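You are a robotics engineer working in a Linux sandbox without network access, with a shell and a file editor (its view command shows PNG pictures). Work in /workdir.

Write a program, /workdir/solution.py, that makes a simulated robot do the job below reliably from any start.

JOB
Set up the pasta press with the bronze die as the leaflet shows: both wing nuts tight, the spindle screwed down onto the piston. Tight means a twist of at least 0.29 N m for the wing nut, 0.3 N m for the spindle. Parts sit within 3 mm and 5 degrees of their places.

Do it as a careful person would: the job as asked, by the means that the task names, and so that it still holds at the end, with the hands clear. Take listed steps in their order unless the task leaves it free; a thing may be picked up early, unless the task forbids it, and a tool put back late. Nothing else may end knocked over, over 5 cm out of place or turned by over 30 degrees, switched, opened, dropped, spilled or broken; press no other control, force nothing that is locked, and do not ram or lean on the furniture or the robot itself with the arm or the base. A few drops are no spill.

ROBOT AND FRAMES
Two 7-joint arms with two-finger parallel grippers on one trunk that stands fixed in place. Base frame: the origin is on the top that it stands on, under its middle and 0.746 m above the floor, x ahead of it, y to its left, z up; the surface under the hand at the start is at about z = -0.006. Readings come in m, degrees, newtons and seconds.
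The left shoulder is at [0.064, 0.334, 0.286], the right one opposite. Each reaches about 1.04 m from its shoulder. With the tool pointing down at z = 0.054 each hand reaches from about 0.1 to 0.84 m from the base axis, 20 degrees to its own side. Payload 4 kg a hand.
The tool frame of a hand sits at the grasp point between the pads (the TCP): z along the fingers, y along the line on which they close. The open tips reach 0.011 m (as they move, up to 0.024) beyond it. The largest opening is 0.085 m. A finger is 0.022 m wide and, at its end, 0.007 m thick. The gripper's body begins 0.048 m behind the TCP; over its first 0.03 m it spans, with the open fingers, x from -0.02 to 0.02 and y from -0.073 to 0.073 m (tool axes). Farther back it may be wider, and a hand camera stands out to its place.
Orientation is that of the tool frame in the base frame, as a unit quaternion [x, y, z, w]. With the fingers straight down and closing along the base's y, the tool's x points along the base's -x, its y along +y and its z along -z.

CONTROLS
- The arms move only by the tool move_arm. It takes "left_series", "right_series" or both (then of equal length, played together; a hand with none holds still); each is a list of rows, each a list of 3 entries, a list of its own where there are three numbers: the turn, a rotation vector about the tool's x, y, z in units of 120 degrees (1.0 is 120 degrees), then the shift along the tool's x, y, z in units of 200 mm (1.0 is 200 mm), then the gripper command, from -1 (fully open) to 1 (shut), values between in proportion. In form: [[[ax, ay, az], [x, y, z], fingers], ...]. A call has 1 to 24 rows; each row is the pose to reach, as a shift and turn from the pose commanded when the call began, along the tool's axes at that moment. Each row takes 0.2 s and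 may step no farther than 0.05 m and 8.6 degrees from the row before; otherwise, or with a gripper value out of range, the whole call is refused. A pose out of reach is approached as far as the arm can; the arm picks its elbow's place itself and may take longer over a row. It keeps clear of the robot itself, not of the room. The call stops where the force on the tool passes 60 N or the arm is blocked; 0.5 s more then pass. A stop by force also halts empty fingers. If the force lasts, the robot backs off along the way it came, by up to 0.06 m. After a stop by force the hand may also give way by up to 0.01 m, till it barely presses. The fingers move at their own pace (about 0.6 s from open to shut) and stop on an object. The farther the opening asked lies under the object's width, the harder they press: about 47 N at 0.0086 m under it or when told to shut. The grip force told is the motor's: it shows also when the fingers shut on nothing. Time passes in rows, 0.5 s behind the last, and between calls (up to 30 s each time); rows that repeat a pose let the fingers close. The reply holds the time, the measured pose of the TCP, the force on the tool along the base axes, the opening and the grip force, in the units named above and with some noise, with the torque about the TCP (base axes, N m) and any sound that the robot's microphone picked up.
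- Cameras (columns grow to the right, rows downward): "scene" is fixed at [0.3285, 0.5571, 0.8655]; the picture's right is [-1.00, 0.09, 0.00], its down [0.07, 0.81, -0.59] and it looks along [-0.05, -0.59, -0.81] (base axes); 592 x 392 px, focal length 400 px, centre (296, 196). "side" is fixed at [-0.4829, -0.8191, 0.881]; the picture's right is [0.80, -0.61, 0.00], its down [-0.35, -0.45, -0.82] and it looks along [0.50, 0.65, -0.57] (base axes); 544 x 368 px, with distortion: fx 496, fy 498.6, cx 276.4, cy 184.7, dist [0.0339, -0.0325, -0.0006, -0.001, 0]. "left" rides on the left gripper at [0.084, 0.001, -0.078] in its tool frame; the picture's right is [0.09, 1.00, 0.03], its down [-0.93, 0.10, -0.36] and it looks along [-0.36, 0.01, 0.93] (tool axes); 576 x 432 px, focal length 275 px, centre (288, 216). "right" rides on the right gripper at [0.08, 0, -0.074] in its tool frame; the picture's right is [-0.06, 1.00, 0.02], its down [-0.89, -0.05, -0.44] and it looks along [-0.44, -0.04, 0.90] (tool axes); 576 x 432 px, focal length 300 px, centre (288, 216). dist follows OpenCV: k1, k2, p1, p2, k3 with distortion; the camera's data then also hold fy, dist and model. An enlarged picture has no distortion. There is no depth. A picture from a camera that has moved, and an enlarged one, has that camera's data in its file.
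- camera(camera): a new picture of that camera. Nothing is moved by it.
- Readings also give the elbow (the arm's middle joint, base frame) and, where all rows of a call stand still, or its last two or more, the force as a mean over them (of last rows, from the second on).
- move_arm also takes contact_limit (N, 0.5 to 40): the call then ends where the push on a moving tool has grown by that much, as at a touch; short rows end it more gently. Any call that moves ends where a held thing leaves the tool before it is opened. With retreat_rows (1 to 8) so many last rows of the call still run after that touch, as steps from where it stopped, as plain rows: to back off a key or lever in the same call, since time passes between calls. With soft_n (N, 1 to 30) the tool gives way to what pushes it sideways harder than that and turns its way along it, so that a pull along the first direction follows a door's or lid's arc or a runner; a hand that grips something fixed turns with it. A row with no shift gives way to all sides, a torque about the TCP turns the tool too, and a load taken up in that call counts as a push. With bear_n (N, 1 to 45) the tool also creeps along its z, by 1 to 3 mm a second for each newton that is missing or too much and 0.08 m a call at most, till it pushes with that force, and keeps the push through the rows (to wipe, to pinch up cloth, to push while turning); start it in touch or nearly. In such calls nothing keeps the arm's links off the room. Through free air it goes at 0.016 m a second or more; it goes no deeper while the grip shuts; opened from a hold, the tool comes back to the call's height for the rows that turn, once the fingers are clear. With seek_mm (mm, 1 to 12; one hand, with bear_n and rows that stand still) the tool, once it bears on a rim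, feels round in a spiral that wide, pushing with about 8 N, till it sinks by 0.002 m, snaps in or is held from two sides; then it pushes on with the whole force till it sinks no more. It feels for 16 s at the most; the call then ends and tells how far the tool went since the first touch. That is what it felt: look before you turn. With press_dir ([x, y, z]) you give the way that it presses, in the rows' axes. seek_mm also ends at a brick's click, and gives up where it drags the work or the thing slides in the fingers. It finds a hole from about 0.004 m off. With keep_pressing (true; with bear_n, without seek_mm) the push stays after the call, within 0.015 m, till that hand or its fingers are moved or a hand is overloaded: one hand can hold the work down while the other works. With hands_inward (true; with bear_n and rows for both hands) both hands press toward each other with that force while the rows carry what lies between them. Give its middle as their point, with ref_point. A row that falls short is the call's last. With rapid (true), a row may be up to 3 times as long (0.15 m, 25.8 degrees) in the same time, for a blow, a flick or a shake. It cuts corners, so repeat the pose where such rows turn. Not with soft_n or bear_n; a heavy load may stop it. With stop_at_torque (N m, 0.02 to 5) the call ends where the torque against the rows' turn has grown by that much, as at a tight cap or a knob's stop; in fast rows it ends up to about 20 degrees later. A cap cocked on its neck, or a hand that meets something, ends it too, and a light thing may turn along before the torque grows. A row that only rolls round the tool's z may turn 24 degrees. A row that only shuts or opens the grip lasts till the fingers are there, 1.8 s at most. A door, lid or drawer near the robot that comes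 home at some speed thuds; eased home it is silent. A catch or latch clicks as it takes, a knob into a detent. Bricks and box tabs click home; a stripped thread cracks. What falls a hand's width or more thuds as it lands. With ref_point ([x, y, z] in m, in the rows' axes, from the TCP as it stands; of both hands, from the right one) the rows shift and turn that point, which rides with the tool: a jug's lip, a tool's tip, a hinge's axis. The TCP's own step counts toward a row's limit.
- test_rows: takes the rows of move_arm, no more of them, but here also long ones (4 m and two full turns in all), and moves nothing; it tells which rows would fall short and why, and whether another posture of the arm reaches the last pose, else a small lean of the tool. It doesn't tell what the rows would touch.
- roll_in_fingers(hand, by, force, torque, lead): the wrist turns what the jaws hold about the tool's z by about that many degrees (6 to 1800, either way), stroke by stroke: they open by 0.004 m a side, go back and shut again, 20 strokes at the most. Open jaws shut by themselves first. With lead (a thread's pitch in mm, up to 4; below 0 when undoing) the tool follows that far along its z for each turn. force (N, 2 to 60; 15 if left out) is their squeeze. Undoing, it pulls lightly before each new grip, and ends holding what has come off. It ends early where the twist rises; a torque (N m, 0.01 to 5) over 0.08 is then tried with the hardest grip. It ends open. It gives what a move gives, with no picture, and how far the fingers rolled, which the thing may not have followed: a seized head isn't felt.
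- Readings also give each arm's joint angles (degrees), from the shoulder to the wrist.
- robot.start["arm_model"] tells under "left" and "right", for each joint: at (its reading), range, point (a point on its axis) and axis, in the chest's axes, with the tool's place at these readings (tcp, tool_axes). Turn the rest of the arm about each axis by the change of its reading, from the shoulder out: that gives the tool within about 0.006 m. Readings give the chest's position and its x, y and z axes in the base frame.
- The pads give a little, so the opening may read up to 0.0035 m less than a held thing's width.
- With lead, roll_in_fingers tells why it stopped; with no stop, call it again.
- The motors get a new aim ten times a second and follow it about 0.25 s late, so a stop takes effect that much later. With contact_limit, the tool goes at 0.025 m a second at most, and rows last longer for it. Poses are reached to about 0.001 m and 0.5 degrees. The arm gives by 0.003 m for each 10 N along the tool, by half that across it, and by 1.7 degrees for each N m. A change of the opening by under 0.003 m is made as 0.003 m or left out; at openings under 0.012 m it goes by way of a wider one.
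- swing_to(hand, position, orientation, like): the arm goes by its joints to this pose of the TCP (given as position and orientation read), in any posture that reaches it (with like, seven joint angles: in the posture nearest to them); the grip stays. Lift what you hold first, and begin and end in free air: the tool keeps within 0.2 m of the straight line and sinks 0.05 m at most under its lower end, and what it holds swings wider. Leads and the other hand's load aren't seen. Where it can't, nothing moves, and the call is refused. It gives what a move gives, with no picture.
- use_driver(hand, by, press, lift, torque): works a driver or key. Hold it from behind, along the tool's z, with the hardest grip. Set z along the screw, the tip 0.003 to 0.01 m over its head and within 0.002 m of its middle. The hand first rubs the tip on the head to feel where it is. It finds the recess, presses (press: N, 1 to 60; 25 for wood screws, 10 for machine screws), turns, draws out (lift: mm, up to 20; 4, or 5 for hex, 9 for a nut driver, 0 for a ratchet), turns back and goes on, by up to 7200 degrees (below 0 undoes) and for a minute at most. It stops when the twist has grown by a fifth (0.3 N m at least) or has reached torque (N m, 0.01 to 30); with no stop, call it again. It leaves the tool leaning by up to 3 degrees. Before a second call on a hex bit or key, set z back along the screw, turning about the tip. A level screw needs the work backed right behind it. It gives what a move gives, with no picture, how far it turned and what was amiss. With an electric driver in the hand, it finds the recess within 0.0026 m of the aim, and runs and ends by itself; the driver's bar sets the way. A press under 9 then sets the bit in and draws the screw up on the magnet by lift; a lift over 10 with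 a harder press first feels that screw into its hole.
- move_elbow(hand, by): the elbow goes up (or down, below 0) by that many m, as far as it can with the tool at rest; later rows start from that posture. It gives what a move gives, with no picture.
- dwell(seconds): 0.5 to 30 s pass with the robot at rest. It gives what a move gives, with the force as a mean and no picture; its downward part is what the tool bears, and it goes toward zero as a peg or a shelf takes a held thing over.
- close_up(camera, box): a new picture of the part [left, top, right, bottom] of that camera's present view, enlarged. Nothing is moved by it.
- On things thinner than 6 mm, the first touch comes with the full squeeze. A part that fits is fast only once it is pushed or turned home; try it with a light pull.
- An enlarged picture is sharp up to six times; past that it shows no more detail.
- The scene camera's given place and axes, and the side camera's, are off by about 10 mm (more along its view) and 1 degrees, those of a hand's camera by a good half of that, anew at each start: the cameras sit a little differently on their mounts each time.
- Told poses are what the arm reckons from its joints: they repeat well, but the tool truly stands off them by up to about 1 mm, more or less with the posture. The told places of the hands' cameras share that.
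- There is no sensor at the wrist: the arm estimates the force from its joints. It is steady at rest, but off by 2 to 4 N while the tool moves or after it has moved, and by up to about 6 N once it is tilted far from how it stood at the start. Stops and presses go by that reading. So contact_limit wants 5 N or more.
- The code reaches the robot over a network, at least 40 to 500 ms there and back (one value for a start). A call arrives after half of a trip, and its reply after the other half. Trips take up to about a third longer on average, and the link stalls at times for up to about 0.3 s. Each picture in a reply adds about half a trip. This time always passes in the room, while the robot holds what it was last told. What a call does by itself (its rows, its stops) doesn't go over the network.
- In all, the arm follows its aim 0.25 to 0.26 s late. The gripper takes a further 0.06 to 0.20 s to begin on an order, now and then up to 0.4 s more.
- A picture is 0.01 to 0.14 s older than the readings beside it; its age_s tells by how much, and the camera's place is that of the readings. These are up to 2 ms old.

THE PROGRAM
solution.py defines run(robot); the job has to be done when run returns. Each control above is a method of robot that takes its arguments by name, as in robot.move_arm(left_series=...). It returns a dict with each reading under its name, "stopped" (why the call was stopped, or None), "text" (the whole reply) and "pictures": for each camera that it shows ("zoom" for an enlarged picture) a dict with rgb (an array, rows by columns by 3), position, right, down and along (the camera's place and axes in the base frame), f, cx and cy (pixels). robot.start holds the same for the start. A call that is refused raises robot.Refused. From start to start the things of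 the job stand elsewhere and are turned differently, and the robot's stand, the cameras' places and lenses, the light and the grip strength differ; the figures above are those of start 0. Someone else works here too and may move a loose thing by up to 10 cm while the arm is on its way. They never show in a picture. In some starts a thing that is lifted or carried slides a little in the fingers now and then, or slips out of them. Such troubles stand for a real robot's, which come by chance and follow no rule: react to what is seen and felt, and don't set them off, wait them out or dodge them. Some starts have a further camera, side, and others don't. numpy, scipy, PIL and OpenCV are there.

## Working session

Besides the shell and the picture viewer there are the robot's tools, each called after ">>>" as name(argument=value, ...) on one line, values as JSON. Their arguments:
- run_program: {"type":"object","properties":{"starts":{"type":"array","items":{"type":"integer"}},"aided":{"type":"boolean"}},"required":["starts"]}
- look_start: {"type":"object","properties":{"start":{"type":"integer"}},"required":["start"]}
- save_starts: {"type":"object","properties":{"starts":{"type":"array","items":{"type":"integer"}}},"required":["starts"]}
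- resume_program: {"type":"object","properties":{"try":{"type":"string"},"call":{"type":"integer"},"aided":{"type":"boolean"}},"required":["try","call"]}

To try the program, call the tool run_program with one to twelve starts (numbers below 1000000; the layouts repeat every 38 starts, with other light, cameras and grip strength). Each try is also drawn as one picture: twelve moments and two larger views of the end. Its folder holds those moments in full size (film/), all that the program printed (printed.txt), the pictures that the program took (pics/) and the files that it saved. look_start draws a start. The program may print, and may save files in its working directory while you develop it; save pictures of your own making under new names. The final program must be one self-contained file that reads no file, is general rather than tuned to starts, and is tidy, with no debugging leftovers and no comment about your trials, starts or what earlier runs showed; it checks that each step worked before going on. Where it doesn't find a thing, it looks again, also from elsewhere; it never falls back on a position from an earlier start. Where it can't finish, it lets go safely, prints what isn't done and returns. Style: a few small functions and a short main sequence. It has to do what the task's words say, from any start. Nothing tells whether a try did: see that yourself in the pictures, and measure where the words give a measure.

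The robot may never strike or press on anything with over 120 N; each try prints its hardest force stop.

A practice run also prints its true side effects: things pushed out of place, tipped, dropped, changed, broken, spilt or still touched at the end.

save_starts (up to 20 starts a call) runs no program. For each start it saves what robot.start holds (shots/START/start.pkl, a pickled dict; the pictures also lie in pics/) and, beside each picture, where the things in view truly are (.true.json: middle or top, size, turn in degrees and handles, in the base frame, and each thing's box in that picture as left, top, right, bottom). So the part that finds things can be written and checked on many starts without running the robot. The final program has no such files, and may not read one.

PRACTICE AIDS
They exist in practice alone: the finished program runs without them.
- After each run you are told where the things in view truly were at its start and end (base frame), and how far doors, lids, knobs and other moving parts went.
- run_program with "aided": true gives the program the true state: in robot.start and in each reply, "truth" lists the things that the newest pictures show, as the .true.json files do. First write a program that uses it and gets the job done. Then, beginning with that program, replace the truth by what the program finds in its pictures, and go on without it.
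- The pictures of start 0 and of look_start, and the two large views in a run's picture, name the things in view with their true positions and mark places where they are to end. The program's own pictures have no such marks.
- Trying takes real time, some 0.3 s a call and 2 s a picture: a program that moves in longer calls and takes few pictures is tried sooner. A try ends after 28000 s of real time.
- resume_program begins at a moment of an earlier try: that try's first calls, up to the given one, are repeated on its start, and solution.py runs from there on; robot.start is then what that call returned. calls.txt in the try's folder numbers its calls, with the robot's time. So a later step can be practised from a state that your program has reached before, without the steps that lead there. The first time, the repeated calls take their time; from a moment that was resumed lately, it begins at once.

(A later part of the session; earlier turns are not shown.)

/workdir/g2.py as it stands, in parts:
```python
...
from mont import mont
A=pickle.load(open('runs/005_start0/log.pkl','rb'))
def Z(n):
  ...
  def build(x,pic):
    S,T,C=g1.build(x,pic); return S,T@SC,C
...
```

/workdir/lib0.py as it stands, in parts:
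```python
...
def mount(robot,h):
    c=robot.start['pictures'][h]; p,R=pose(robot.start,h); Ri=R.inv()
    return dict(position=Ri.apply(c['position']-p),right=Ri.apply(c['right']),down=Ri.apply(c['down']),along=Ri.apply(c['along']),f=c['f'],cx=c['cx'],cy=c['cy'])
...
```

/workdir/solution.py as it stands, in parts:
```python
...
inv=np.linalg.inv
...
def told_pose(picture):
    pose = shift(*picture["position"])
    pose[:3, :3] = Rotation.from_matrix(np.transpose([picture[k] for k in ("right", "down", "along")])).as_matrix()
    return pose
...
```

View /workdir/v/a.png

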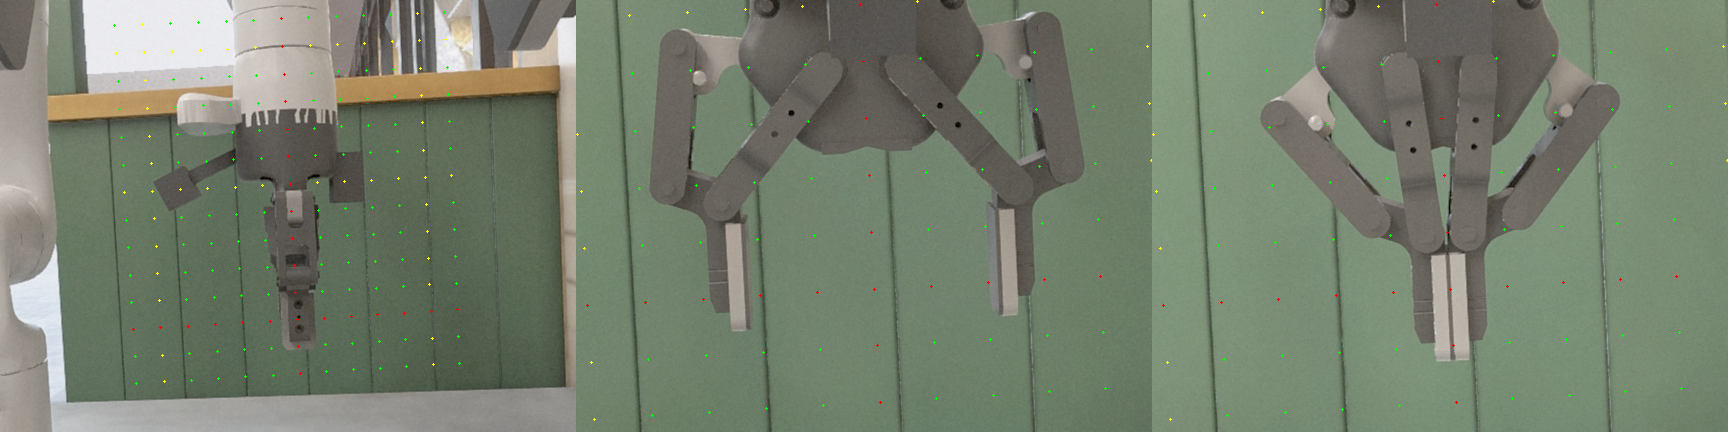

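```bash
cd /workdir
mkdir -p src; cat > src/a_head.py <<'E'
"""Sets up the pasta press: die, barrel, piston, yoke, two wing nuts, spindle.

Things are found by matching the edges of simple shape models in the pictures of the hand
cameras, which are first calibrated on the press's stand. Poses are 4 x 4 matrices in the
base frame. Lengths are in metres and angles in degrees; shapes are given in millimetres.
"""
import functools
import itertools
from dataclasses import dataclass, field, replace

import cv2
import numpy as np
from numpy.linalg import inv, norm
from scipy.spatial.transform import Rotation

MM = 0.001


class Trouble(Exception):
    """A step did not work."""


# ---------------------------------------------------------------- poses

def shift(x=0.0, y=0.0, z=0.0):
    pose = np.eye(4)
    pose[:3, 3] = x, y, z
    return pose


def turn(axes, *angles):
    """Turns about the named axes, each carried along by the turns before it."""
    pose = np.eye(4)
    for axis, angle in zip(axes, np.radians(angles)):
        i, j = {"x": (1, 2), "y": (2, 0), "z": (0, 1)}[axis]
        cos, sin = np.cos(angle), np.sin(angle)
        pose[:, [i, j]] = pose[:, [i, j]] @ [[cos, -sin], [sin, cos]]
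    return pose


def make_pose(position, rotation):
    pose = shift(*position)
    pose[:3, :3] = rotation.as_matrix()
    return pose


def from_vector(vector):
    return make_pose(vector[:3], Rotation.from_rotvec(vector[3:], degrees=True))


def to_vector(pose):
    return np.r_[pose[:3, 3], Rotation.from_matrix(pose[:3, :3]).as_rotvec(degrees=True)]


def apply(pose, points):
    return np.asarray(points) @ pose[:3, :3].T + pose[:3, 3]


def apart(a, b):
    return norm(a[:3, 3] - b[:3, 3])


def tilt(pose):
    return np.degrees(np.arccos(np.clip(pose[2, 2], -1, 1)))


def pointing_down(point, yaw, pitch=0.0):
    return shift(*point) @ turn("zy", yaw, 180 + pitch)


def line(start, end, step=0.02, angle=7.0):
    """Evenly spaced poses after start, up to end."""
    way = to_vector(inv(start) @ end)
    count = int(max(norm(way[:3]) / step, norm(way[3:]) / angle)) + 1
    return [start @ from_vector(way * k / count) for k in range(1, count + 1)]


E
cat > src/b_shapes.py <<'E'
# ---------------------------------------------------------------- shapes

# A colour is a range of hues and a range of saturations.
BRASS, BRONZE, WOOD = (27, 62, 0.35, 1), (15, 55, 0.3, 1), (5, 35, 0.2, 1)
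PAINT, GREY = (-55, 32, 0.22, 1), (-180, 180, 0, 0.25)


@dataclass(eq=False)
class Solid:
    """A profile of (radius, height) pairs swept round a rectangle with these half sides."""
    profile: list
    core: tuple = (0, 0)
    at: tuple = (0, 0, 0)
    lean: float = 0
    colour: tuple = None
    hole: bool = False

    def __post_init__(self):
        self.radii, self.levels = np.transpose(self.profile).astype(float)
        self.frame = shift(*self.at) @ turn("y", self.lean)

    def distance(self, points):
        points = apply(inv(self.frame), points)
        x, y = abs(points[..., 0]) - self.core[0], abs(points[..., 1]) - self.core[1]
        z = points[..., 2]
        side = np.hypot(np.maximum(x, 0), np.maximum(y, 0)) + np.minimum(np.maximum(x, y), 0)
        side -= np.interp(z, self.levels, self.radii)
        ends = np.maximum(self.levels[0] - z, z - self.levels[-1])
        return np.where(ends < 0.1, side, np.inf) if self.hole else np.maximum(side, ends)

    def ring(self, radius, level):
        """Short strokes (pairs of points) round the solid at one level."""
        angles = (np.arange(129) + 0.5) * np.pi / 64
        circle = np.c_[np.cos(angles), np.sin(angles)]
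        outline = radius * circle + self.core * np.sign(circle)
        arc = np.r_[0, np.cumsum(norm(np.diff(outline, axis=0), axis=1))]
        stops = np.linspace(0, arc[-1], 4 * int(1.2 * arc[-1] ** 0.5), endpoint=False)[:, None] + [0, 0.1]
        return np.dstack([*(np.interp(stops, arc, side) for side in outline.T), np.full(stops.shape, level)])

    @functools.cached_property
    def rims(self):
        return apply(self.frame, np.vstack([self.ring(*corner) for corner in self.profile]))

    def edges(self, eye):
        """The rims, and the flanks that a round solid shows to the eye."""
        x, y, _ = apply(inv(self.frame), eye)
        strokes = [self.rims]
        for (radius, low), (_, high) in itertools.pairwise(self.profile):
            if self.hole or any(self.core) or high - low < 4 or np.hypot(x, y) <= radius:
                continue
            for angle in np.arctan2(y, x) + np.arccos(radius / np.hypot(x, y)) * np.array([1, -1]):
                heights = np.arange(low + 1.5, high - 1, 2.5)[:, None, None] + [[0], [0.1]]
                foot = radius * np.array([np.cos(angle), np.sin(angle), 0])
                strokes.append(apply(self.frame, foot + heights * [0, 0, 1]))
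        return np.vstack(strokes)


class Ball(Solid):
    def distance(self, points):
        return norm(points - self.at, axis=-1) - self.radii[0]

    def edges(self, eye):
        facing = Rotation.align_vectors([eye - self.at], [[0, 0, 1]])[0]
        return apply(make_pose(self.at, facing), self.ring(*self.profile[0]))


def box(half_x, half_y, low, high, corner=0.5, **options):
    return Solid([(corner, low), (corner, high)], (half_x - corner, half_y - corner), **options)


def rod(radius, *levels, **options):
    return Solid([(radius, level) for level in levels], **options)


BOTH = (1, -1)
SHAPES = {
    "stand": [box(84, 48, 0, 7, 10), box(70, 38, 44, 56, 8, colour=PAINT),
              Solid([(21, 44), (21, 51), (25.5, 51), (25.5, 54.5), (26.6, 56)], hole=True),
              *(Solid([(4, 56), (4, 152), (3, 153.5)], at=(56 * s, 0, 0)) for s in BOTH),
              *(rod(7, 7, 8, at=(72 * s, 36 * t, 0)) for s in BOTH for t in BOTH)],
    "bronze die": [Solid([(25, 0), (25, 13.1), (24.1, 14)], colour=BRONZE)],
    "steel die": [Solid([(25, 0), (25, 13.1), (24.1, 14)], colour=GREY)],
    "barrel": [Solid([(30, 0), (30, 12), (27, 15), (27, 70), (28, 71), (28, 76)], colour=BRASS),
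               Solid([(23.4, 51), (23.4, 74.7), (24.7, 76)], hole=True)],
    "piston": [rod(23, 0, 11, colour=GREY), Solid([(7, 11), (7, 34.5), (5.5, 36)])],
    "yoke": [box(68, 22, 0, 12, 9, colour=PAINT), rod(15, 12, 29.5, colour=BRASS), rod(8, 0, 29.5, hole=True),
             *(rod(4.3, 0, 12, at=(56 * s, 0, 0), hole=True) for s in BOTH)],
    "wing nut": [rod(8.5, 0, 11.3, colour=BRASS), rod(4.3, 0, 11.3, hole=True),
                 *(box(2.7, 1.7, 15, 22.5, at=(18.3 * s, 0, 0), colour=BRASS) for s in BOTH),
                 *(box(3.8, 1.7, 0, 13, at=(10.5 * s, 0, 8), lean=37 * s, colour=BRASS) for s in BOTH)],
    "spindle": [Solid([(5.5, 0), (7.5, 2), (7.5, 70)], colour=GREY), rod(13, 70.5, 89.5, colour=BRASS),
                rod(4.5, -37, 37, at=(0, 0, 80), lean=90),
                *(Ball([(7, 0)], at=(42 * s, 0, 80)) for s in BOTH)],
    "block": [box(95, 32, 0, 34, 3, colour=WOOD)],
    "leaflet": [box(1, 200, 0, 283, lean=28)],
}


@dataclass(eq=False)
class Thing:
    """A shape of some size at some pose."""
    name: str
    pose: np.ndarray = field(default_factory=shift)
    size: float = 1.0
    solids: list = None

    def __post_init__(self):
        self.solids = self.solids or SHAPES[self.name]

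    @property
    def frame(self):
        """Takes the shape's millimetres to the base frame."""
        return self.pose @ np.diag([self.size * MM] * 3 + [1])

    def spot(self, x=0, y=0, z=0):
        return self.pose @ shift(*np.array([x, y, z]) * self.size * MM)

    def at(self, pose):
        return replace(self, pose=pose)

    def points(self):
        return apply(self.frame, np.vstack([solid.rims[:, 0] for solid in self.solids]))

    def distance(self, points):
        points = apply(inv(self.frame), points)
        body = np.min([solid.distance(points) for solid in self.solids if not solid.hole], axis=0)
        holes = [-solid.distance(points) for solid in self.solids if solid.hole]
        return np.max([body, *holes], axis=0) * self.size * MM

    def edges(self, eye, others=()):
        """The strokes along the edges that the eye can see past the thing itself and the others."""
        strokes = apply(self.frame, np.vstack([s.edges(apply(inv(self.frame), eye)) for s in self.solids]))
        for thing in (self, *others):
            sight = eye - strokes[:, :1]
            rays = strokes[:, :1] + sight / norm(sight, axis=2, keepdims=True) * np.geomspace(5e-4, 0.12, 50)[:, None]
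            strokes = strokes[(thing.distance(rays) > -0.1 * MM).all(axis=1)]
        return strokes


def gap(thing, others):
    """The least distance between a thing and any of the others."""
    points = thing.points()
    return min((min(o.distance(points).min(), thing.distance(o.points()).min()) for o in others), default=1.0)


E
cat > src/c_vision.py <<'E'
# ---------------------------------------------------------------- vision

FRAME = np.array([576, 432])


def edge_field(image):
    """The edges of an image as complex numbers: twice their angle, with a strength of 0 to 1."""
    slope = (cv2.Sobel(image, -1, 1, 0) + 1j * cv2.Sobel(image, -1, 0, 1)) / 8
    edges = -(slope ** 2).mean(axis=2)
    return edges / (abs(edges) + (0.012 * (image.mean(axis=2) + 40)) ** 2)


def has_colour(image, colour):
    hue, saturation, _ = cv2.split(cv2.cvtColor(image, cv2.COLOR_RGB2HSV))
    hue = (hue + 180) % 360 - 180
    return (colour[0] <= hue) & (hue <= colour[1]) & (colour[2] <= saturation) & (saturation <= colour[3])


def directions(strokes):
    """The directions of strokes in their first two coordinates, as complex numbers."""
    along = (strokes[:, 1, :2] - strokes[:, 0, :2]) @ [1, 1j]
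    return along / (abs(along) + 1e-12)


def told_pose(data):
    return make_pose(data["position"], Rotation.from_matrix(np.c_[data["right"], data["down"], data["along"]]))


class Picture:
    """A picture from a hand's camera, with its colour cast taken out."""

    def __init__(self, data, arm):
        self.arm, self.hand, self.told = arm, arm.hand, told_pose(data)
        self.focal, self.centre = data["f"], np.array([data["cx"], data["cy"]]) - 0.5
        self.image = cv2.GaussianBlur((data["rgb"] / arm.cast).astype(np.float32), (0, 0), 0.9)

    @property
    def camera(self):
        return self.told @ self.arm.camera_error

    def project(self, points):
        points = apply(inv(self.camera), points)
        return self.centre + self.focal * points[..., :2] / np.maximum(points[..., 2:], 0.01)

    def sample(self, pixels, outside=0.0):
        return cv2.remap(self.image, pixels.astype(np.float32), None, cv2.INTER_LINEAR, borderValue=[outside] * 3)


class Map:
    """The pictures laid onto level planes, in which things are sought by their shape from above."""

    def __init__(self, pictures, middle, reach, cell):
        self.pictures, self.cell, self.floor = pictures, cell, middle[2]
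        sides = [centre + np.arange(-half, half, cell) for centre, half in zip(middle, reach)]
        self.grid = np.dstack(np.meshgrid(*sides, self.floor))
        self.layer = functools.cache(self.layer)

    def layer(self, level, colour):
        """The mean edges, or the mean share of a colour, so many double cells over the floor."""
        total, count = 0, 0
        for picture in self.pictures:
            image = picture.sample(picture.project(self.grid + [0, 0, 2 * level * self.cell]), np.nan)
            edges = edge_field(image)
            seen = np.isfinite(edges)
            total = total + np.where(seen, has_colour(np.nan_to_num(image), colour) if colour else edges, 0)
            count = count + seen
        return (total / np.maximum(count, 1)).astype(np.float32 if colour else np.complex64)

    def gather(self, cells, points, colour=None):
        """What the layers hold at the points (columns) of a shape that is put at each of the cells (rows)."""
        height, width, _ = self.grid.shape
        steps = np.rint(points / self.cell / [1, 1, 2]).astype(int)
        return np.transpose([self.layer(z, colour).take(cells + y * width + x, mode="clip") for x, y, z in steps])

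    def find(self, thing, poses, others=()):
        """Tries the poses at all cells clear of the others; gives the best score and the thing as found."""
        grid = self.grid.reshape(-1, 3)
        free = np.flatnonzero(np.all([grid[:, 0] > 0] + [o.distance(grid + [0, 0, 0.005]) > 0.004 for o in others], axis=0))
        best = 0.0, thing
        for face, yaws in poses:
            shape = thing.at(face)
            strokes = shape.edges(np.array([0, 0, 3.0]))
            strokes = strokes[::len(strokes) // 150 + 1]
            patches = colour_patches(shape)
            for yaw in yaws:
                spin = turn("z", yaw)
                cells, shares = free, np.ones(len(free))
                for colour, points in patches.items():
                    shares = shares * self.gather(cells, apply(spin, points), colour).mean(axis=1) ** (1 / len(patches))
                    cells, shares = cells[shares > 0.4], shares[shares > 0.4]
                turned = apply(spin, strokes)
                scores = shares ** 0.5 * (self.gather(cells, turned[:, 0]) @ directions(turned).conj() ** 2).real / len(turned)
                if scores.max(initial=0) > best[0]:
                    best = scores.max(), thing.at(shift(*grid[cells[scores.argmax()]]) @ spin @ face)
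        return best


def colour_patches(thing):
    """For each colour of a thing, a dozen points that show it from above."""
    low, high = thing.points().min(axis=0), thing.points().max(axis=0)
    places = np.random.default_rng(0).uniform(low, high, (500, 1, 3)) * [1, 1, 0]
    columns = places + np.linspace(high[2], low[2], 60)[:, None] * [0, 0, 1]
    inside = thing.distance(columns) < -MM
    tops = columns[np.arange(len(columns)), inside.argmax(axis=1)][inside.any(axis=1)]
    patches = {}
    for colour in (BRASS, BRONZE, PAINT, WOOD, GREY):
        within = [s.distance(apply(inv(thing.frame), tops)) < 0 for s in thing.solids if s.colour == colour]
        if np.any(within):
            patches[colour] = tops[np.any(within, axis=0)][:12]
    return patches


class Outline:
    """The edges of a thing that one picture should show."""

    def __init__(self, thing, picture, others):
        strokes = thing.edges(picture.camera[:3, 3], [picture.hand, *others])
        strokes = strokes[(abs(picture.project(strokes[:, 0]) - FRAME / 2) < FRAME / 2 - 4).all(axis=1)]
        self.thing, self.picture, self.strokes = thing, picture, apply(inv(thing.frame), strokes)
        self.zoom = picture.focal / apart(thing.pose, picture.camera)
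        self.along = directions(picture.project(strokes))
        self.across = np.c_[self.along.imag, -self.along.real]

    def pixels(self):
        return self.picture.project(apply(self.thing.frame, self.strokes[:, 0]))

    def agreement(self, slides=np.zeros((1, 2)), blur=0.7):
        """How well the picture's edges run along the outline, for each slide of it."""
        edges = edge_field(self.picture.image)
        edges = cv2.GaussianBlur(np.dstack([edges.real, edges.imag]), (0, 0), blur) @ [1, 1j]
        at = np.clip(np.rint(self.pixels() + slides[:, None]), 0, FRAME - 1).astype(int)
        return (edges[at[..., 1], at[..., 0]] @ self.along.conj() ** 2).real / len(self.along)

    def rough_misses(self, slack):
        """The misses across the edges, and their weights, from the best slide of the whole outline."""
        steps = np.linspace(-slack, slack, 31) * self.zoom
        slides = np.array(list(itertools.product(steps, steps)))
        best = slides[self.agreement(slides, max(0.7, 0.6 * (steps[1] - steps[0]))).argmax()]
        return self.across @ best, np.ones(len(self.across))

    def fine_misses(self, spread):
        """The misses across the edges, and their weights, from the sharp changes near each stroke."""
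        spread = max(spread * self.zoom, 0.7)
        steps = np.arange(-int(6 * spread) - 4, int(6 * spread) + 5) / 2
        cuts = self.picture.sample(self.pixels()[:, None] + self.across[:, None] * steps[:, None])
        change = norm(cuts[:, 2:] - cuts[:, :-2], axis=2) / (cuts.mean(axis=(1, 2))[:, None] + 40)
        before, peak, after = change[:, :-2], change[:, 1:-1], change[:, 2:]
        places = steps[2:-2] + 0.25 * np.clip((after - before) / np.maximum(2 * peak - before - after, 1e-6), -1, 1)
        weights = ((peak >= before) & (peak > after)) * peak ** 3 / (peak ** 2 + 0.036 ** 2)
        weights = weights * np.exp(-0.5 * (places / spread) ** 2)
        total = weights.sum(axis=1) + 1e-9
        return (weights * places).sum(axis=1) / total, total / (total + 0.03)


def fit(thing, pictures, freedom, slack, others=(), pivot=None):
    """Moves a thing onto its edges in the pictures and tells how well they agree, from 0 to 1.

    freedom: how far it may shift (3) and turn (3) in the pivot's axes, how much its size may change,
    and how far the camera may shift (3) and turn (3) on its mount. slack: how far off it may be.
    """
    freedom = np.r_[freedom, np.zeros(13 - len(freedom))]
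    free, arm = np.flatnonzero(freedom), pictures[0].arm
    pose, size, camera_error = thing.pose, thing.size, arm.camera_error
    pivot = shift(*pose[:3, 3]) if pivot is None else pivot

    def adopt(values):
        change = np.zeros(13)
        change[free] = values * freedom[free]
        thing.pose, thing.size = pivot @ from_vector(change[:6]) @ inv(pivot) @ pose, size + change[6]
        arm.camera_error = camera_error @ from_vector(change[7:])
        return np.concatenate([(o.pixels() * o.across).sum(axis=1) for o in outlines])

    values, unit = np.zeros(len(free)), np.eye(len(free))
    for spreads in ([0], [1.5, 1.5, 1, 1, 0.7, 0.7], [0.5] * 4 + [0.3] * 6):
        outlines = [o for o in (Outline(thing, p, others) for p in pictures) if len(o.strokes) > 20]
        if not outlines:
            return 0.0
        for spread in np.array(spreads) * MM:
            misses, weights = np.hstack([o.fine_misses(spread) if spread else o.rough_misses(slack) for o in outlines])
            noise = np.concatenate([np.full(len(o.strokes), 2 * np.hypot(o.zoom * (spread or MM), 0.7)) for o in outlines])
            weights = np.sqrt(weights) / noise
            here = adopt(values)
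            slopes = np.transpose([(adopt(values + 1e-3 * axis) - here) / 1e-3 * weights for axis in unit])
            values += np.linalg.lstsq(np.r_[slopes, unit], np.r_[misses * weights, -values], rcond=None)[0]
            adopt(values)
    return float(np.mean([o.agreement()[0] for o in outlines]))


E
cat > src/d_arm.py <<'E'
# ---------------------------------------------------------------- arms

SHOULDER = np.array([0.06, 0.33, 0.286])
UPPER_ARM, FOREARM, WRIST = 0.4208, 0.3143, 0.3095
FULLY_OPEN = 0.085


def finger_reach(opening):
    """How far the fingertips stand out beyond the TCP."""
    return np.sqrt(0.05715 ** 2 - (opening / 2 - 0.0062) ** 2) - 0.0328


@functools.cache
def hand_shape(opening):
    half, tip = opening / 2 / MM, finger_reach(opening) / MM
    solids = [box(20, 44, -90, -48, 5), rod(40, -125, -105, -85), rod(47, *range(-365, -120, 30)),
              box(20, 20, -104, -62, 5, at=(83, 0, 0)), box(25, 45, -155, -120, 5, at=(57, 0, 0)),
              box(12, 18, -102, -62, 3, at=(-45, 0, 0))]
    for s in BOTH:
        solids += [box(11, 3.3, tip - 38, tip, at=(0, s * (half + 3.3), 0)),
                   box(8, 3.3, tip - 42, tip - 6, at=(0, s * (half + 9.6), 0)),
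                   box(18, 17, -60, tip - 40, 3, at=(0, s * (half + 17), 0)),
                   box(18, 12, -100, tip - 58, 3, at=(0, s * (50 + 0.28 * half), 0))]
    return Thing("hand", solids=solids)


class Arm:
    def __init__(self, robot, side):
        self.robot, self.side, self.sign = robot, side, 1 if side == "left" else -1
        self.reply, self.grip = robot.start, FULLY_OPEN
        self.shoulder = SHOULDER * [1, self.sign, 1]
        data = robot.start["pictures"][side]
        self.mount, self.focal, self.camera_error = inv(self.pose) @ told_pose(data), data["f"], np.eye(4)
        pixels = data["rgb"].reshape(-1, 3) + 1.0
        self.cast = np.median(pixels / pixels.mean(axis=1, keepdims=True), axis=0)

    def reading(self, name):
        return np.array(self.reply[f"{self.side}_{name}"])

    @property
    def pose(self):
        return make_pose(self.reading("position"), Rotation.from_quat(self.reading("orientation")))

    @property
    def opening(self):
        return float(self.reading("gripper_width"))

    @property
    def hand(self):
        return hand_shape(self.opening).at(self.pose)

    def joints_for(self, pose):
        """The joint angles that reach a pose with the elbow up."""
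        x, y, z = offset = apply(pose, [0, 0, -WRIST]) - self.shoulder
        bend = np.arccos(np.clip((offset @ offset - UPPER_ARM ** 2 - FOREARM ** 2) / (2 * UPPER_ARM * FOREARM), -1, 1))
        lean = np.arctan2(np.hypot(x, y), z) - np.arctan2(FOREARM * np.sin(bend), UPPER_ARM + FOREARM * np.cos(bend))
        heading, lean, bend = np.degrees([np.arctan2(y, x), lean, bend])
        wrist = turn("yz", -lean - bend, -heading) @ pose
        rolls = np.degrees([np.arctan2(wrist[1, 2], wrist[0, 2]), np.arctan2(-wrist[2, 1], wrist[2, 0])])
        return np.array([heading, lean, bend, rolls[0], tilt(wrist), rolls[1]])

    def run(self, poses, **options):
        """Takes the TCP through the poses, a row for each; tells whether it was stopped."""
        start = self.pose
        for first in range(0, len(poses), 24):
            batch = poses[first:first + 24]
            ways = [to_vector(inv(start) @ pose) for pose in batch]
            rows = [[list(way[3:] / 120), list(way[:3] / 0.2), 1 - 2 * self.grip / FULLY_OPEN] for way in ways]
            self.reply = self.robot.move_arm(**{f"{self.side}_series": rows}, **options)
            if self.reply["stopped"]:
                return True
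            start = batch[-1]
        return False

    def polar(self, pose):
        """A pose as the wrist's heading, reach and height, the tool's lean, and its roll from the heading."""
        x, y, z = apply(pose, [0, 0, -WRIST]) - self.shoulder
        heading = np.degrees(np.arctan2(y, x))
        relative = turn("xz", 180, -heading) @ pose
        return np.r_[heading, np.hypot(x, y), z, Rotation.from_matrix(relative[:3, :3]).as_euler("XYZ", degrees=True)]

    def arc(self, start, end):
        """Poses that lead round the shoulder and never roll the wrist through its stop."""
        def pose(heading, reach, height, *angles):
            wrist = shift(*self.shoulder) @ turn("z", heading) @ shift(reach, 0, height)
            return wrist @ turn("xxyz", 180, *angles) @ shift(z=WRIST)

        first, last = self.polar(start), self.polar(end)
        for count in itertools.count(1):
            poses = [pose(*values) for values in np.linspace(first, last, count + 1)]
            ways = [to_vector(inv(a) @ b) for a, b in itertools.pairwise(poses)]
            if all(norm(way[:3]) < 0.035 and norm(way[3:]) < 8 for way in ways):
                return poses[1:]

    def viewpoint(self, target, distance, yaw, pitch):
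        """The tool pose that has the target in the middle of the picture."""
        return pointing_down(target, yaw * self.sign, pitch) @ shift(*-apply(self.mount, [0, 0, distance]))

    def look(self, target=None, width=None):
        """A whole picture, or one that is about so wide round a target."""
        if target is None:
            return Picture(self.robot.camera(camera=self.side)["pictures"][self.side], self)
        x, y, depth = apply(inv(self.pose @ self.mount @ self.camera_error), target)
        half = FRAME / 2 * np.clip(width * self.focal / depth / FRAME[0], 1 / 6, 1)
        middle = np.clip(FRAME / 2 + self.focal * np.array([x, y]) / depth, half, FRAME - half)
        reply = self.robot.close_up(camera=self.side, box=np.r_[middle - half, middle + half].tolist())
        return Picture(reply["pictures"]["zoom"], self)


E
cat > src/dev.py <<'E'


# ---- dev hooks
import pickle, time
LOG=[]
_pi=Picture.__init__
def _pinit(self,data,arm):
    _pi(self,data,arm); self.n=len(LOG)
    LOG.append(dict({k:v for k,v in data.items() if k!='rgb'},jpg=cv2.imencode('.png',data['rgb'])[1],side=arm.side,reply={k:v for k,v in arm.reply.items() if k not in('pictures','text','arm_model')},err=arm.camera_error))
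Picture.__init__=_pinit
_run=run
def run(robot):
    np.set_printoptions(suppress=True,linewidth=200)
    try: _run(robot)
    finally:
        st=dict(robot.start); st['pictures']={k:v for k,v in st['pictures'].items() if k in('left','right')}
        pickle.dump(dict(start=st,pics=LOG),open('log.pkl','wb'))
        print(' '*2500)
E
cat > src/x_survey.py <<'E'
def run(robot):
    arms=[Arm(robot,'left'),Arm(robot,'right')]
    go=lambda a,p:a.run(a.arc(a.pose,p)+[p])
    park=lambda a:go(a,pointing_down([0.36,0.40*a.sign,0.36],45*a.sign))
    park(arms[1]); pics=[]; stand=None
    for a in arms:
        for x,y,yaw,pitch in [(0.25,0.40,35,25),(0.40,0.12,0,10),(0.16,0.12,0,25)]:
            go(a,a.viewpoint([x,y*a.sign,0],0.48,yaw,pitch)); pics.append(a.look())
        if stand is None:
            sc,stand=Map(pics,[.3,0,-.005],(.25,.4),.003).find(Thing('stand',size=.98),[(shift(),range(0,180,5))])
            print(sc,to_vector(stand.pose))
        F=stand.spot(z=85)[:3,3]
        for yaw,pitch,d in [(0,30,.32),(20,-20,.34),(60,0,.27),(135,-20,.34),(150,20,.3),(195,0,.27),(260,0,.27)]:
            go(a,a.viewpoint(F,d,yaw,pitch)); a.look(F,.26)
        park(a)
E
cat > build.py <<'E'
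import sys,glob
parts=sorted(glob.glob('/workdir/src/[a-w]_*.py'))+[f'/workdir/src/{n}.py' for n in sys.argv[1:]]
open('/workdir/solution.py','w').write(''.join(open(p).read() for p in parts).rstrip()+'\n')
E
python3 build.py x_survey dev; cat > t1.py <<'E'
from solution import *
import types,time
st=pickle.load(open('shots/0/start.pkl','rb')); robot=types.SimpleNamespace(start=st)
arms={s:Arm(robot,s) for s in('left','right')}
A=pickle.load(open('runs/005_start0/log.pkl','rb'))
P=[Picture(p,arms[p['side']]) for p in A]
for p,a in zip(P,A): p.hand=p.hand.at(a['tool'])
np.set_printoptions(suppress=True,precision=4)
t=time.time()
sc,stand=Map(P[:3],[.3,0,-.005],(.25,.4),.003).find(Thing('stand',size=.98),[(shift(),range(0,180,5))]); print(sc,to_vector(stand.pose),time.time()-t)
for s in arms:
  for slack in (.014,.003):
    print(fit(stand,[p for p in P if p.arm.side==s],[.02,.02,.01,0,0,5,.03,.005,.005,.005,.6,.6,.6],slack),to_vector(stand.pose),stand.size,to_vector(arms[s].camera_error),time.time()-t)
a=arms['left']; p=a.viewpoint([.3,0,0],.4,260,20); print(abs(a.arc(a.pose,p)[-1]-p).max(),a.polar(p),a.joints_for(p),a.polar(a.pose),a.joints_for(a.pose))
E
python3 t1.py
```

```text
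0.5069019794322175 [ 0.254  0.056 -0.005  0.     0.    85.   ] 0.3989737033843994
0.7532975903617669 [ 0.2532  0.0617 -0.006   0.      0.     84.174 ] 0.9534235072940112 [ 0.004   0.0002 -0.0022 -0.2059  0.1316  0.2088] 2.068735361099243
0.7532241056653366 [ 0.2532  0.0617 -0.006   0.      0.     84.173 ] 0.9534299829022541 [ 0.004   0.0002 -0.0022 -0.2065  0.1313  0.2093] 3.650865077972412
0.7666426681147304 [ 0.2532  0.0612 -0.0058  0.      0.     84.188 ] 0.951057267884144 [ 0.0012 -0.0033 -0.0026  0.1743  0.0679  0.1592] 4.938576698303223
0.7667213745547377 [ 0.2532  0.0612 -0.0058  0.      0.     84.1887] 0.9510728127630115 [ 0.0012 -0.0033 -0.0026  0.1737  0.0676  0.1592] 6.239282846450806
2.220446049250313e-16 [ -66.2864    0.5191    0.3021   11.4211  -16.529  -144.6221] [ -66.2864   30.0873   71.2846   10.9921   95.3724 -146.8696] [-38.9787   0.3957   0.4219  -0.       0.     141.0213] [-38.9787  11.1702  77.1759   0.      91.6539 141.0213]/workdir/solution.py:232: RuntimeWarning: invalid value encountered in divide
  return edges / (abs(edges) + (0.012 * (image.mean(axis=2) + 40)) ** 2)
```

```bash
cd /workdir; sed -i 's|    return edges / (abs(edges) + (0.012 \* (image.mean(axis=2) + 40)) \*\* 2)|    return edges * (1 / (abs(edges) + (0.012 * (image.mean(axis=2) + 40)) ** 2))|' src/c_vision.py; python3 build.py x_survey dev; python3 t1.py | head -2
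```

```text
0.5069019794322175 [ 0.254  0.056 -0.005  0.     0.    85.   ] 0.38710498809814453
0.7532975903617669 [ 0.2532  0.0617 -0.006   0.      0.     84.174 ] 0.9534235072940112 [ 0.004   0.0002 -0.0022 -0.2059  0.1316  0.2088] 2.0501909255981445
```

>>> run_program(starts=[1,2,3,6,8,10,11,12,14,15,17,19])

```text
start 1: the program ran to its end; ended at 77 s after 46 calls; force stops 0; side effects: none; picture: runs/007_start1/film.png
truly, at the start (base frame, m): bronze die middle [0.419, -0.081, 0.006], turned 151.0 degrees; loaded barrel middle [0.399, 0.246, 0.037], turned -69.0 degrees; piston middle [0.156, -0.075, 0.017], turned -129.0 degrees; yoke middle [0.047, -0.136, 0.014], turned 173.0 degrees; wing nut middle [0.268, -0.397, 0.045], turned 45.0 degrees; wing nut middle [0.267, -0.447, 0.045], turned -50.0 degrees; spindle middle [0.382, -0.299, 0.044], turned -92.0 degrees; leaflet middle [0.601, -0.046, 0.136], turned -101.0 degrees; flour bag middle [0.58, -0.698, 0.104], turned -133.0 degrees; flour bag middle [0.583, -0.535, 0.104], turned -62.0 degrees; steel ribbon die middle [0.338, 0.075, 0.006], turned -90.0 degrees; parts block middle [0.276, -0.362, 0.02], turned -94.0 degrees; almond biscuit bag middle [0.577, -0.957, 0.1], turned -102.0 degrees
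truly, at the end (base frame, m): bronze die middle [0.419, -0.081, 0.006], turned 151.0 degrees; loaded barrel middle [0.399, 0.246, 0.037], turned -69.0 degrees; piston middle [0.156, -0.075, 0.017], turned -129.0 degrees; yoke middle [0.047, -0.136, 0.014], turned 173.0 degrees; wing nut middle [0.268, -0.397, 0.045], turned 45.0 degrees; wing nut middle [0.267, -0.447, 0.045], turned -50.0 degrees; spindle middle [0.382, -0.299, 0.044], turned -92.0 degrees; parts block middle [0.276, -0.362, 0.02], turned -94.0 degrees; flour bag middle [0.583, -0.535, 0.104], turned -62.0 degrees

start 2: the program ran to its end; ended at 72 s after 45 calls; force stops 0; side effects: none; picture: runs/007_start2/film.png
truly, at the start (base frame, m): bronze die middle [0.264, 0.282, -0.002], turned -136.0 degrees; loaded barrel middle [0.061, 0.205, 0.029], turned -78.0 degrees; piston middle [0.387, 0.115, 0.009], turned -56.0 degrees; yoke middle [0.319, -0.349, 0.006], turned -121.0 degrees; wing nut middle [0.43, -0.288, 0.036], turned 149.0 degrees; wing nut middle [0.431, -0.353, 0.036], turned 48.0 degrees; spindle middle [0.291, -0.145, 0.002], turned -90.0 degrees; leaflet middle [0.564, 0.093, 0.119], turned -82.0 degrees; parts block middle [0.434, -0.263, 0.012], turned -83.0 degrees; steel ribbon die middle [0.359, 0.246, -0.002], turned -126.0 degrees
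truly, at the end (base frame, m): bronze die middle [0.264, 0.282, -0.002], turned -136.0 degrees; loaded barrel middle [0.061, 0.205, 0.029], turned -78.0 degrees; piston middle [0.387, 0.115, 0.009], turned -56.0 degrees; yoke middle [0.319, -0.349, 0.006], turned -121.0 degrees; wing nut middle [0.43, -0.288, 0.036], turned 149.0 degrees; wing nut middle [0.431, -0.353, 0.036], turned 48.0 degrees; spindle middle [0.291, -0.145, 0.002], turned -90.0 degrees; parts block middle [0.434, -0.263, 0.012], turned -83.0 degrees; steel ribbon die middle [0.359, 0.246, -0.002], turned -126.0 degrees

start 3: the program ran to its end; ended at 95 s after 46 calls; force stops 0; side effects: none; picture: runs/007_start3/film.png
truly, at the start (base frame, m): bronze die middle [0.214, 0.377, 0.0], turned 8.0 degrees; loaded barrel middle [0.344, 0.187, 0.029], turned 168.0 degrees; piston middle [0.43, 0.34, 0.01], turned 29.0 degrees; yoke middle [0.058, -0.134, 0.007], turned 164.0 degrees; wing nut middle [0.34, -0.152, 0.036], turned 151.0 degrees; wing nut middle [0.329, -0.232, 0.036], turned -33.0 degrees; spindle middle [0.319, 0.096, 0.004], turned -130.0 degrees; leaflet middle [0.561, -0.024, 0.133], turned -93.0 degrees; parts block middle [0.343, -0.16, 0.013], turned -92.0 degrees; steel ribbon die middle [0.333, 0.303, 0.0], turned -130.0 degrees
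truly, at the end (base frame, m): bronze die middle [0.214, 0.377, 0.0], turned 8.0 degrees; loaded barrel middle [0.344, 0.187, 0.029], turned 168.0 degrees; piston middle [0.43, 0.34, 0.01], turned 29.0 degrees; yoke middle [0.058, -0.134, 0.007], turned 164.0 degrees; wing nut middle [0.34, -0.152, 0.036], turned 151.0 degrees; wing nut middle [0.329, -0.232, 0.036], turned -33.0 degrees; spindle middle [0.319, 0.096, 0.004], turned -130.0 degrees; flour bag middle [0.551, -0.526, 0.098]; flour bag middle [0.584, -0.351, 0.098]; steel ribbon die middle [0.333, 0.303, 0.0], turned -130.0 degrees; parts block middle [0.343, -0.16, 0.013], turned -92.0 degrees

start 6: the program ran to its end; ended at 68 s after 45 calls; force stops 0; side effects: none; picture: runs/007_start6/film.png
truly, at the start (base frame, m): bronze die middle [0.107, 0.144, 0.007], turned -86.0 degrees; loaded barrel middle [0.382, 0.041, 0.039], turned -177.0 degrees; piston middle [0.261, 0.357, 0.018], turned 72.0 degrees; yoke middle [0.159, -0.281, 0.015], turned 111.0 degrees; wing nut middle [0.359, -0.166, 0.046], turned 123.0 degrees; wing nut middle [0.349, -0.213, 0.046], turned 65.0 degrees; spindle middle [0.292, -0.22, 0.046], turned 89.0 degrees; leaflet middle [0.549, 0.167, 0.126], turned -92.0 degrees; parts block middle [0.373, -0.163, 0.021], turned -94.0 degrees; flour bag middle [0.61, -0.335, 0.101]; steel ribbon die middle [0.301, 0.208, 0.007], turned -108.0 degrees
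truly, at the end (base frame, m): bronze die middle [0.107, 0.144, 0.007], turned -86.0 degrees; loaded barrel middle [0.382, 0.041, 0.039], turned -177.0 degrees; piston middle [0.261, 0.357, 0.018], turned 72.0 degrees; yoke middle [0.159, -0.281, 0.015], turned 111.0 degrees; wing nut middle [0.359, -0.166, 0.046], turned 123.0 degrees; wing nut middle [0.349, -0.213, 0.046], turned 65.0 degrees; spindle middle [0.292, -0.22, 0.046], turned 89.0 degrees; flour bag middle [0.61, -0.335, 0.101]; flour bag middle [0.622, -0.493, 0.101]; steel ribbon die middle [0.301, 0.208, 0.007], turned -108.0 degrees; leaflet middle [0.549, 0.167, 0.126], turned -92.0 degrees; parts block middle [0.373, -0.163, 0.021], turned -94.0 degrees

start 8: the program ran to its end; ended at 68 s after 45 calls; force stops 0; side effects: none; picture: runs/007_start8/film.png
truly, at the start (base frame, m): bronze die middle [0.146, -0.143, 0.005], turned -54.0 degrees; loaded barrel middle [0.361, 0.17, 0.037], turned -64.0 degrees; piston middle [0.077, 0.179, 0.016], turned -171.0 degrees; yoke middle [0.333, -0.098, 0.013], turned -75.0 degrees; wing nut middle [0.178, -0.332, 0.045], turned 23.0 degrees; wing nut middle [0.185, -0.386, 0.045], turned 141.0 degrees; spindle middle [0.361, 0.054, 0.009], turned -157.0 degrees; flour bag middle [0.571, -0.376, 0.096]; leaflet middle [0.556, 0.107, 0.141], turned -89.0 degrees; steel ribbon die middle [0.278, 0.151, 0.005], turned -107.0 degrees; flour bag middle [0.611, -0.557, 0.096]; parts block middle [0.19, -0.31, 0.02], turned -84.0 degrees
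truly, at the end (base frame, m): bronze die middle [0.146, -0.143, 0.005], turned -54.0 degrees; loaded barrel middle [0.361, 0.17, 0.037], turned -64.0 degrees; piston middle [0.077, 0.179, 0.016], turned -171.0 degrees; yoke middle [0.333, -0.098, 0.013], turned -75.0 degrees; wing nut middle [0.178, -0.332, 0.045], turned 23.0 degrees; wing nut middle [0.185, -0.386, 0.045], turned 141.0 degrees; spindle middle [0.361, 0.054, 0.009], turned -157.0 degrees; flour bag middle [0.571, -0.376, 0.096]; parts block middle [0.19, -0.31, 0.02], turned -84.0 degrees; flour bag middle [0.611, -0.557, 0.096]; steel ribbon die middle [0.278, 0.151, 0.005], turned -107.0 degrees; leaflet middle [0.556, 0.107, 0.141], turned -89.0 degrees

start 10: the program ran to its end; ended at 67 s after 45 calls; force stops 0; side effects: none; picture: runs/007_start10/film.png
truly, at the start (base frame, m): bronze die middle [0.157, 0.087, 0.005], turned -55.0 degrees; loaded barrel middle [0.141, 0.472, 0.035], turned -25.0 degrees; piston middle [0.48, 0.272, 0.015], turned -28.0 degrees; yoke middle [0.149, -0.104, 0.013], turned -75.0 degrees; wing nut middle [0.446, -0.159, 0.042], turned 80.0 degrees; wing nut middle [0.452, -0.234, 0.042], turned 4.0 degrees; spindle middle [0.263, -0.221, 0.009], turned 56.0 degrees; parts block middle [0.431, -0.158, 0.018], turned -80.0 degrees; steel ribbon die middle [0.337, 0.319, 0.005], turned -122.0 degrees; leaflet middle [0.61, -0.01, 0.126], turned -90.0 degrees; flour bag middle [0.679, -0.332, 0.1], turned -84.0 degrees
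truly, at the end (base frame, m): bronze die middle [0.157, 0.087, 0.005], turned -55.0 degrees; loaded barrel middle [0.141, 0.472, 0.035], turned -25.0 degrees; piston middle [0.48, 0.272, 0.015], turned -28.0 degrees; yoke middle [0.149, -0.104, 0.013], turned -75.0 degrees; wing nut middle [0.446, -0.159, 0.042], turned 80.0 degrees; wing nut middle [0.452, -0.234, 0.042], turned 4.0 degrees; spindle middle [0.263, -0.221, 0.009], turned 56.0 degrees; steel ribbon die middle [0.337, 0.319, 0.005], turned -122.0 degrees; flour bag middle [0.605, -0.479, 0.1], turned -39.0 degrees; parts block middle [0.431, -0.158, 0.018], turned -80.0 degrees; flour bag middle [0.679, -0.332, 0.1], turned -84.0 degrees

start 11: the program ran to its end; ended at 79 s after 45 calls; force stops 0; side effects: none; picture: runs/007_start11/film.png
truly, at the start (base frame, m): bronze die middle [0.197, 0.371, 0.002], turned 83.0 degrees; loaded barrel middle [0.243, 0.051, 0.033], turned -89.0 degrees; piston middle [0.473, 0.292, 0.013], turned 83.0 degrees; yoke middle [0.307, -0.121, 0.01], turned -45.0 degrees; wing nut middle [0.468, -0.199, 0.04], turned -135.0 degrees; wing nut middle [0.5, -0.258, 0.04], turned 46.0 degrees; spindle middle [0.227, -0.254, 0.006], turned -40.0 degrees; steel ribbon die middle [0.426, 0.2, 0.002], turned -51.0 degrees; parts block middle [0.472, -0.212, 0.016], turned -73.0 degrees; leaflet middle [0.644, 0.012, 0.131], turned -95.0 degrees
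truly, at the end (base frame, m): bronze die middle [0.197, 0.371, 0.002], turned 83.0 degrees; loaded barrel middle [0.243, 0.051, 0.033], turned -89.0 degrees; piston middle [0.473, 0.292, 0.013], turned 83.0 degrees; yoke middle [0.307, -0.121, 0.01], turned -45.0 degrees; wing nut middle [0.468, -0.199, 0.04], turned -135.0 degrees; wing nut middle [0.5, -0.258, 0.04], turned 46.0 degrees; spindle middle [0.227, -0.254, 0.006], turned -40.0 degrees; parts block middle [0.472, -0.212, 0.016], turned -73.0 degrees; flour bag middle [0.652, -0.365, 0.092], turned -79.0 degrees; steel ribbon die middle [0.426, 0.2, 0.002], turned -51.0 degrees; flour bag middle [0.679, -0.525, 0.092], turned -58.0 degrees

start 12: the program ran to its end; ended at 79 s after 47 calls; force stops 0; side effects: none; picture: runs/007_start12/film.png
truly, at the start (base frame, m): bronze die middle [0.393, -0.128, -0.002], turned 83.0 degrees; loaded barrel middle [0.273, 0.074, 0.027], turned 166.0 degrees; piston middle [0.211, 0.163, 0.009], turned -84.0 degrees; yoke middle [0.105, -0.144, 0.006], turned 62.0 degrees; wing nut middle [0.282, -0.41, 0.034], turned -97.0 degrees; wing nut middle [0.268, -0.481, 0.034], turned -152.0 degrees; spindle middle [0.444, -0.336, 0.002], turned -165.0 degrees; leaflet middle [0.623, -0.094, 0.122], turned -92.0 degrees; steel ribbon die middle [0.354, -0.051, -0.002], turned -40.0 degrees; flour bag middle [0.647, -0.577, 0.089], turned -85.0 degrees; parts block middle [0.26, -0.405, 0.011], turned -78.0 degrees; flour bag middle [0.691, -0.729, 0.089], turned -101.0 degrees
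truly, at the end (base frame, m): bronze die middle [0.393, -0.128, -0.002], turned 83.0 degrees; loaded barrel middle [0.273, 0.074, 0.027], turned 166.0 degrees; piston middle [0.211, 0.163, 0.009], turned -84.0 degrees; yoke middle [0.105, -0.144, 0.006], turned 62.0 degrees; wing nut middle [0.282, -0.41, 0.034], turned -97.0 degrees; wing nut middle [0.268, -0.481, 0.034], turned -152.0 degrees; spindle middle [0.444, -0.336, 0.002], turned -165.0 degrees; parts block middle [0.26, -0.405, 0.011], turned -78.0 degrees; flour bag middle [0.647, -0.577, 0.089], turned -85.0 degrees

start 14: the program ran to its end; ended at 70 s after 45 calls; force stops 0; side effects: none; picture: runs/007_start14/film.png
truly, at the start (base frame, m): bronze die middle [0.039, 0.154, 0.006], turned 167.0 degrees; loaded barrel middle [0.112, -0.005, 0.035], turned -112.0 degrees; piston middle [0.162, 0.111, 0.016], turned 172.0 degrees; yoke middle [0.169, -0.122, 0.014], turned -70.0 degrees; wing nut middle [0.328, -0.188, 0.042], turned -69.0 degrees; wing nut middle [0.294, -0.263, 0.042], turned -56.0 degrees; spindle middle [0.334, 0.13, 0.01], turned -166.0 degrees; leaflet middle [0.553, 0.136, 0.132], turned -79.0 degrees; steel ribbon die middle [0.309, 0.253, 0.006], turned -64.0 degrees; parts block middle [0.323, -0.191, 0.019], turned -116.0 degrees
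truly, at the end (base frame, m): bronze die middle [0.039, 0.154, 0.006], turned 167.0 degrees; loaded barrel middle [0.112, -0.005, 0.035], turned -112.0 degrees; piston middle [0.162, 0.111, 0.016], turned 172.0 degrees; yoke middle [0.169, -0.122, 0.014], turned -70.0 degrees; wing nut middle [0.328, -0.188, 0.042], turned -69.0 degrees; wing nut middle [0.294, -0.263, 0.042], turned -56.0 degrees; spindle middle [0.334, 0.13, 0.01], turned -166.0 degrees; steel ribbon die middle [0.309, 0.253, 0.006], turned -64.0 degrees; flour bag middle [0.646, -0.371, 0.105]; parts block middle [0.323, -0.191, 0.019], turned -116.0 degrees; leaflet middle [0.553, 0.136, 0.132], turned -79.0 degrees; flour bag middle [0.679, -0.507, 0.105]

start 15: the program ran to its end; ended at 81 s after 45 calls; force stops 0; side effects: none; picture: runs/007_start15/film.png
truly, at the start (base frame, m): bronze die middle [0.405, 0.001, 0.002], turned -31.0 degrees; loaded barrel middle [0.304, 0.269, 0.032], turned -168.0 degrees; piston middle [0.473, 0.266, 0.013], turned 164.0 degrees; yoke middle [0.152, -0.205, 0.01], turned -133.0 degrees; wing nut middle [0.393, -0.293, 0.039], turned -124.0 degrees; wing nut middle [0.429, -0.328, 0.039], turned 179.0 degrees; spindle middle [0.285, -0.255, 0.006], turned 100.0 degrees; steel ribbon die middle [0.398, 0.105, 0.002], turned -140.0 degrees; parts block middle [0.414, -0.283, 0.016], turned -90.0 degrees; leaflet middle [0.615, -0.071, 0.13], turned -88.0 degrees
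truly, at the end (base frame, m): bronze die middle [0.405, 0.001, 0.002], turned -31.0 degrees; loaded barrel middle [0.304, 0.269, 0.032], turned -168.0 degrees; piston middle [0.473, 0.266, 0.013], turned 164.0 degrees; yoke middle [0.152, -0.205, 0.01], turned -133.0 degrees; wing nut middle [0.393, -0.293, 0.039], turned -124.0 degrees; wing nut middle [0.429, -0.328, 0.039], turned 179.0 degrees; spindle middle [0.285, -0.255, 0.006], turned 100.0 degrees; parts block middle [0.414, -0.283, 0.016], turned -90.0 degrees; flour bag middle [0.661, -0.483, 0.095]; flour bag middle [0.604, -0.639, 0.095]

start 17: the program ran to its end; ended at 78 s after 45 calls; force stops 0; side effects: none; picture: runs/007_start17/film.png
truly, at the start (base frame, m): bronze die middle [0.534, 0.292, -0.002], turned 165.0 degrees; loaded barrel middle [0.274, 0.154, 0.029], turned -12.0 degrees; piston middle [0.343, 0.194, 0.009], turned -78.0 degrees; yoke middle [0.205, -0.371, 0.006], turned 112.0 degrees; wing nut middle [0.367, -0.289, 0.037], turned -86.0 degrees; wing nut middle [0.38, -0.364, 0.037], turned 161.0 degrees; spindle middle [0.512, -0.363, 0.002], turned -144.0 degrees; steel ribbon die middle [0.404, 0.105, -0.002], turned -131.0 degrees; leaflet middle [0.588, -0.018, 0.122], turned -103.0 degrees; parts block middle [0.371, -0.301, 0.012], turned -96.0 degrees; flour bag middle [0.678, -0.462, 0.091]
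truly, at the end (base frame, m): bronze die middle [0.534, 0.292, -0.002], turned 165.0 degrees; loaded barrel middle [0.274, 0.154, 0.029], turned -12.0 degrees; piston middle [0.343, 0.194, 0.009], turned -78.0 degrees; yoke middle [0.205, -0.371, 0.006], turned 112.0 degrees; wing nut middle [0.367, -0.289, 0.037], turned -86.0 degrees; wing nut middle [0.38, -0.364, 0.037], turned 161.0 degrees; spindle middle [0.512, -0.363, 0.002], turned -144.0 degrees; parts block middle [0.371, -0.301, 0.012], turned -96.0 degrees; flour bag middle [0.678, -0.462, 0.091]

start 19: the program ran to its end; ended at 68 s after 52 calls; force stops 0; side effects: none; picture: runs/007_start19/film.png
truly, at the start (base frame, m): bronze die middle [0.198, 0.289, 0.003], turned 161.0 degrees; loaded barrel middle [0.232, 0.404, 0.032], turned -104.0 degrees; piston middle [0.339, 0.353, 0.013], turned -12.0 degrees; yoke middle [0.156, -0.177, 0.01], turned -152.0 degrees; wing nut middle [0.398, -0.213, 0.039], turned 41.0 degrees; wing nut middle [0.385, -0.295, 0.039], turned 131.0 degrees; spindle middle [0.165, 0.162, 0.006], turned 42.0 degrees; leaflet middle [0.55, 0.152, 0.134], turned -87.0 degrees; parts block middle [0.408, -0.212, 0.016], turned -96.0 degrees; steel ribbon die middle [0.385, 0.297, 0.003], turned -44.0 degrees
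truly, at the end (base frame, m): bronze die middle [0.198, 0.289, 0.003], turned 161.0 degrees; loaded barrel middle [0.232, 0.404, 0.032], turned -104.0 degrees; piston middle [0.339, 0.353, 0.013], turned -12.0 degrees; yoke middle [0.156, -0.177, 0.01], turned -152.0 degrees; wing nut middle [0.398, -0.213, 0.039], turned 41.0 degrees; wing nut middle [0.385, -0.295, 0.039], turned 131.0 degrees; spindle middle [0.165, 0.162, 0.006], turned 42.0 degrees; steel ribbon die middle [0.385, 0.297, 0.003], turned -44.0 degrees; leaflet middle [0.55, 0.152, 0.134], turned -87.0 degrees; parts block middle [0.408, -0.212, 0.016], turned -96.0 degrees; flour bag middle [0.663, -0.306, 0.092]; flour bag middle [0.667, -0.481, 0.092]
```

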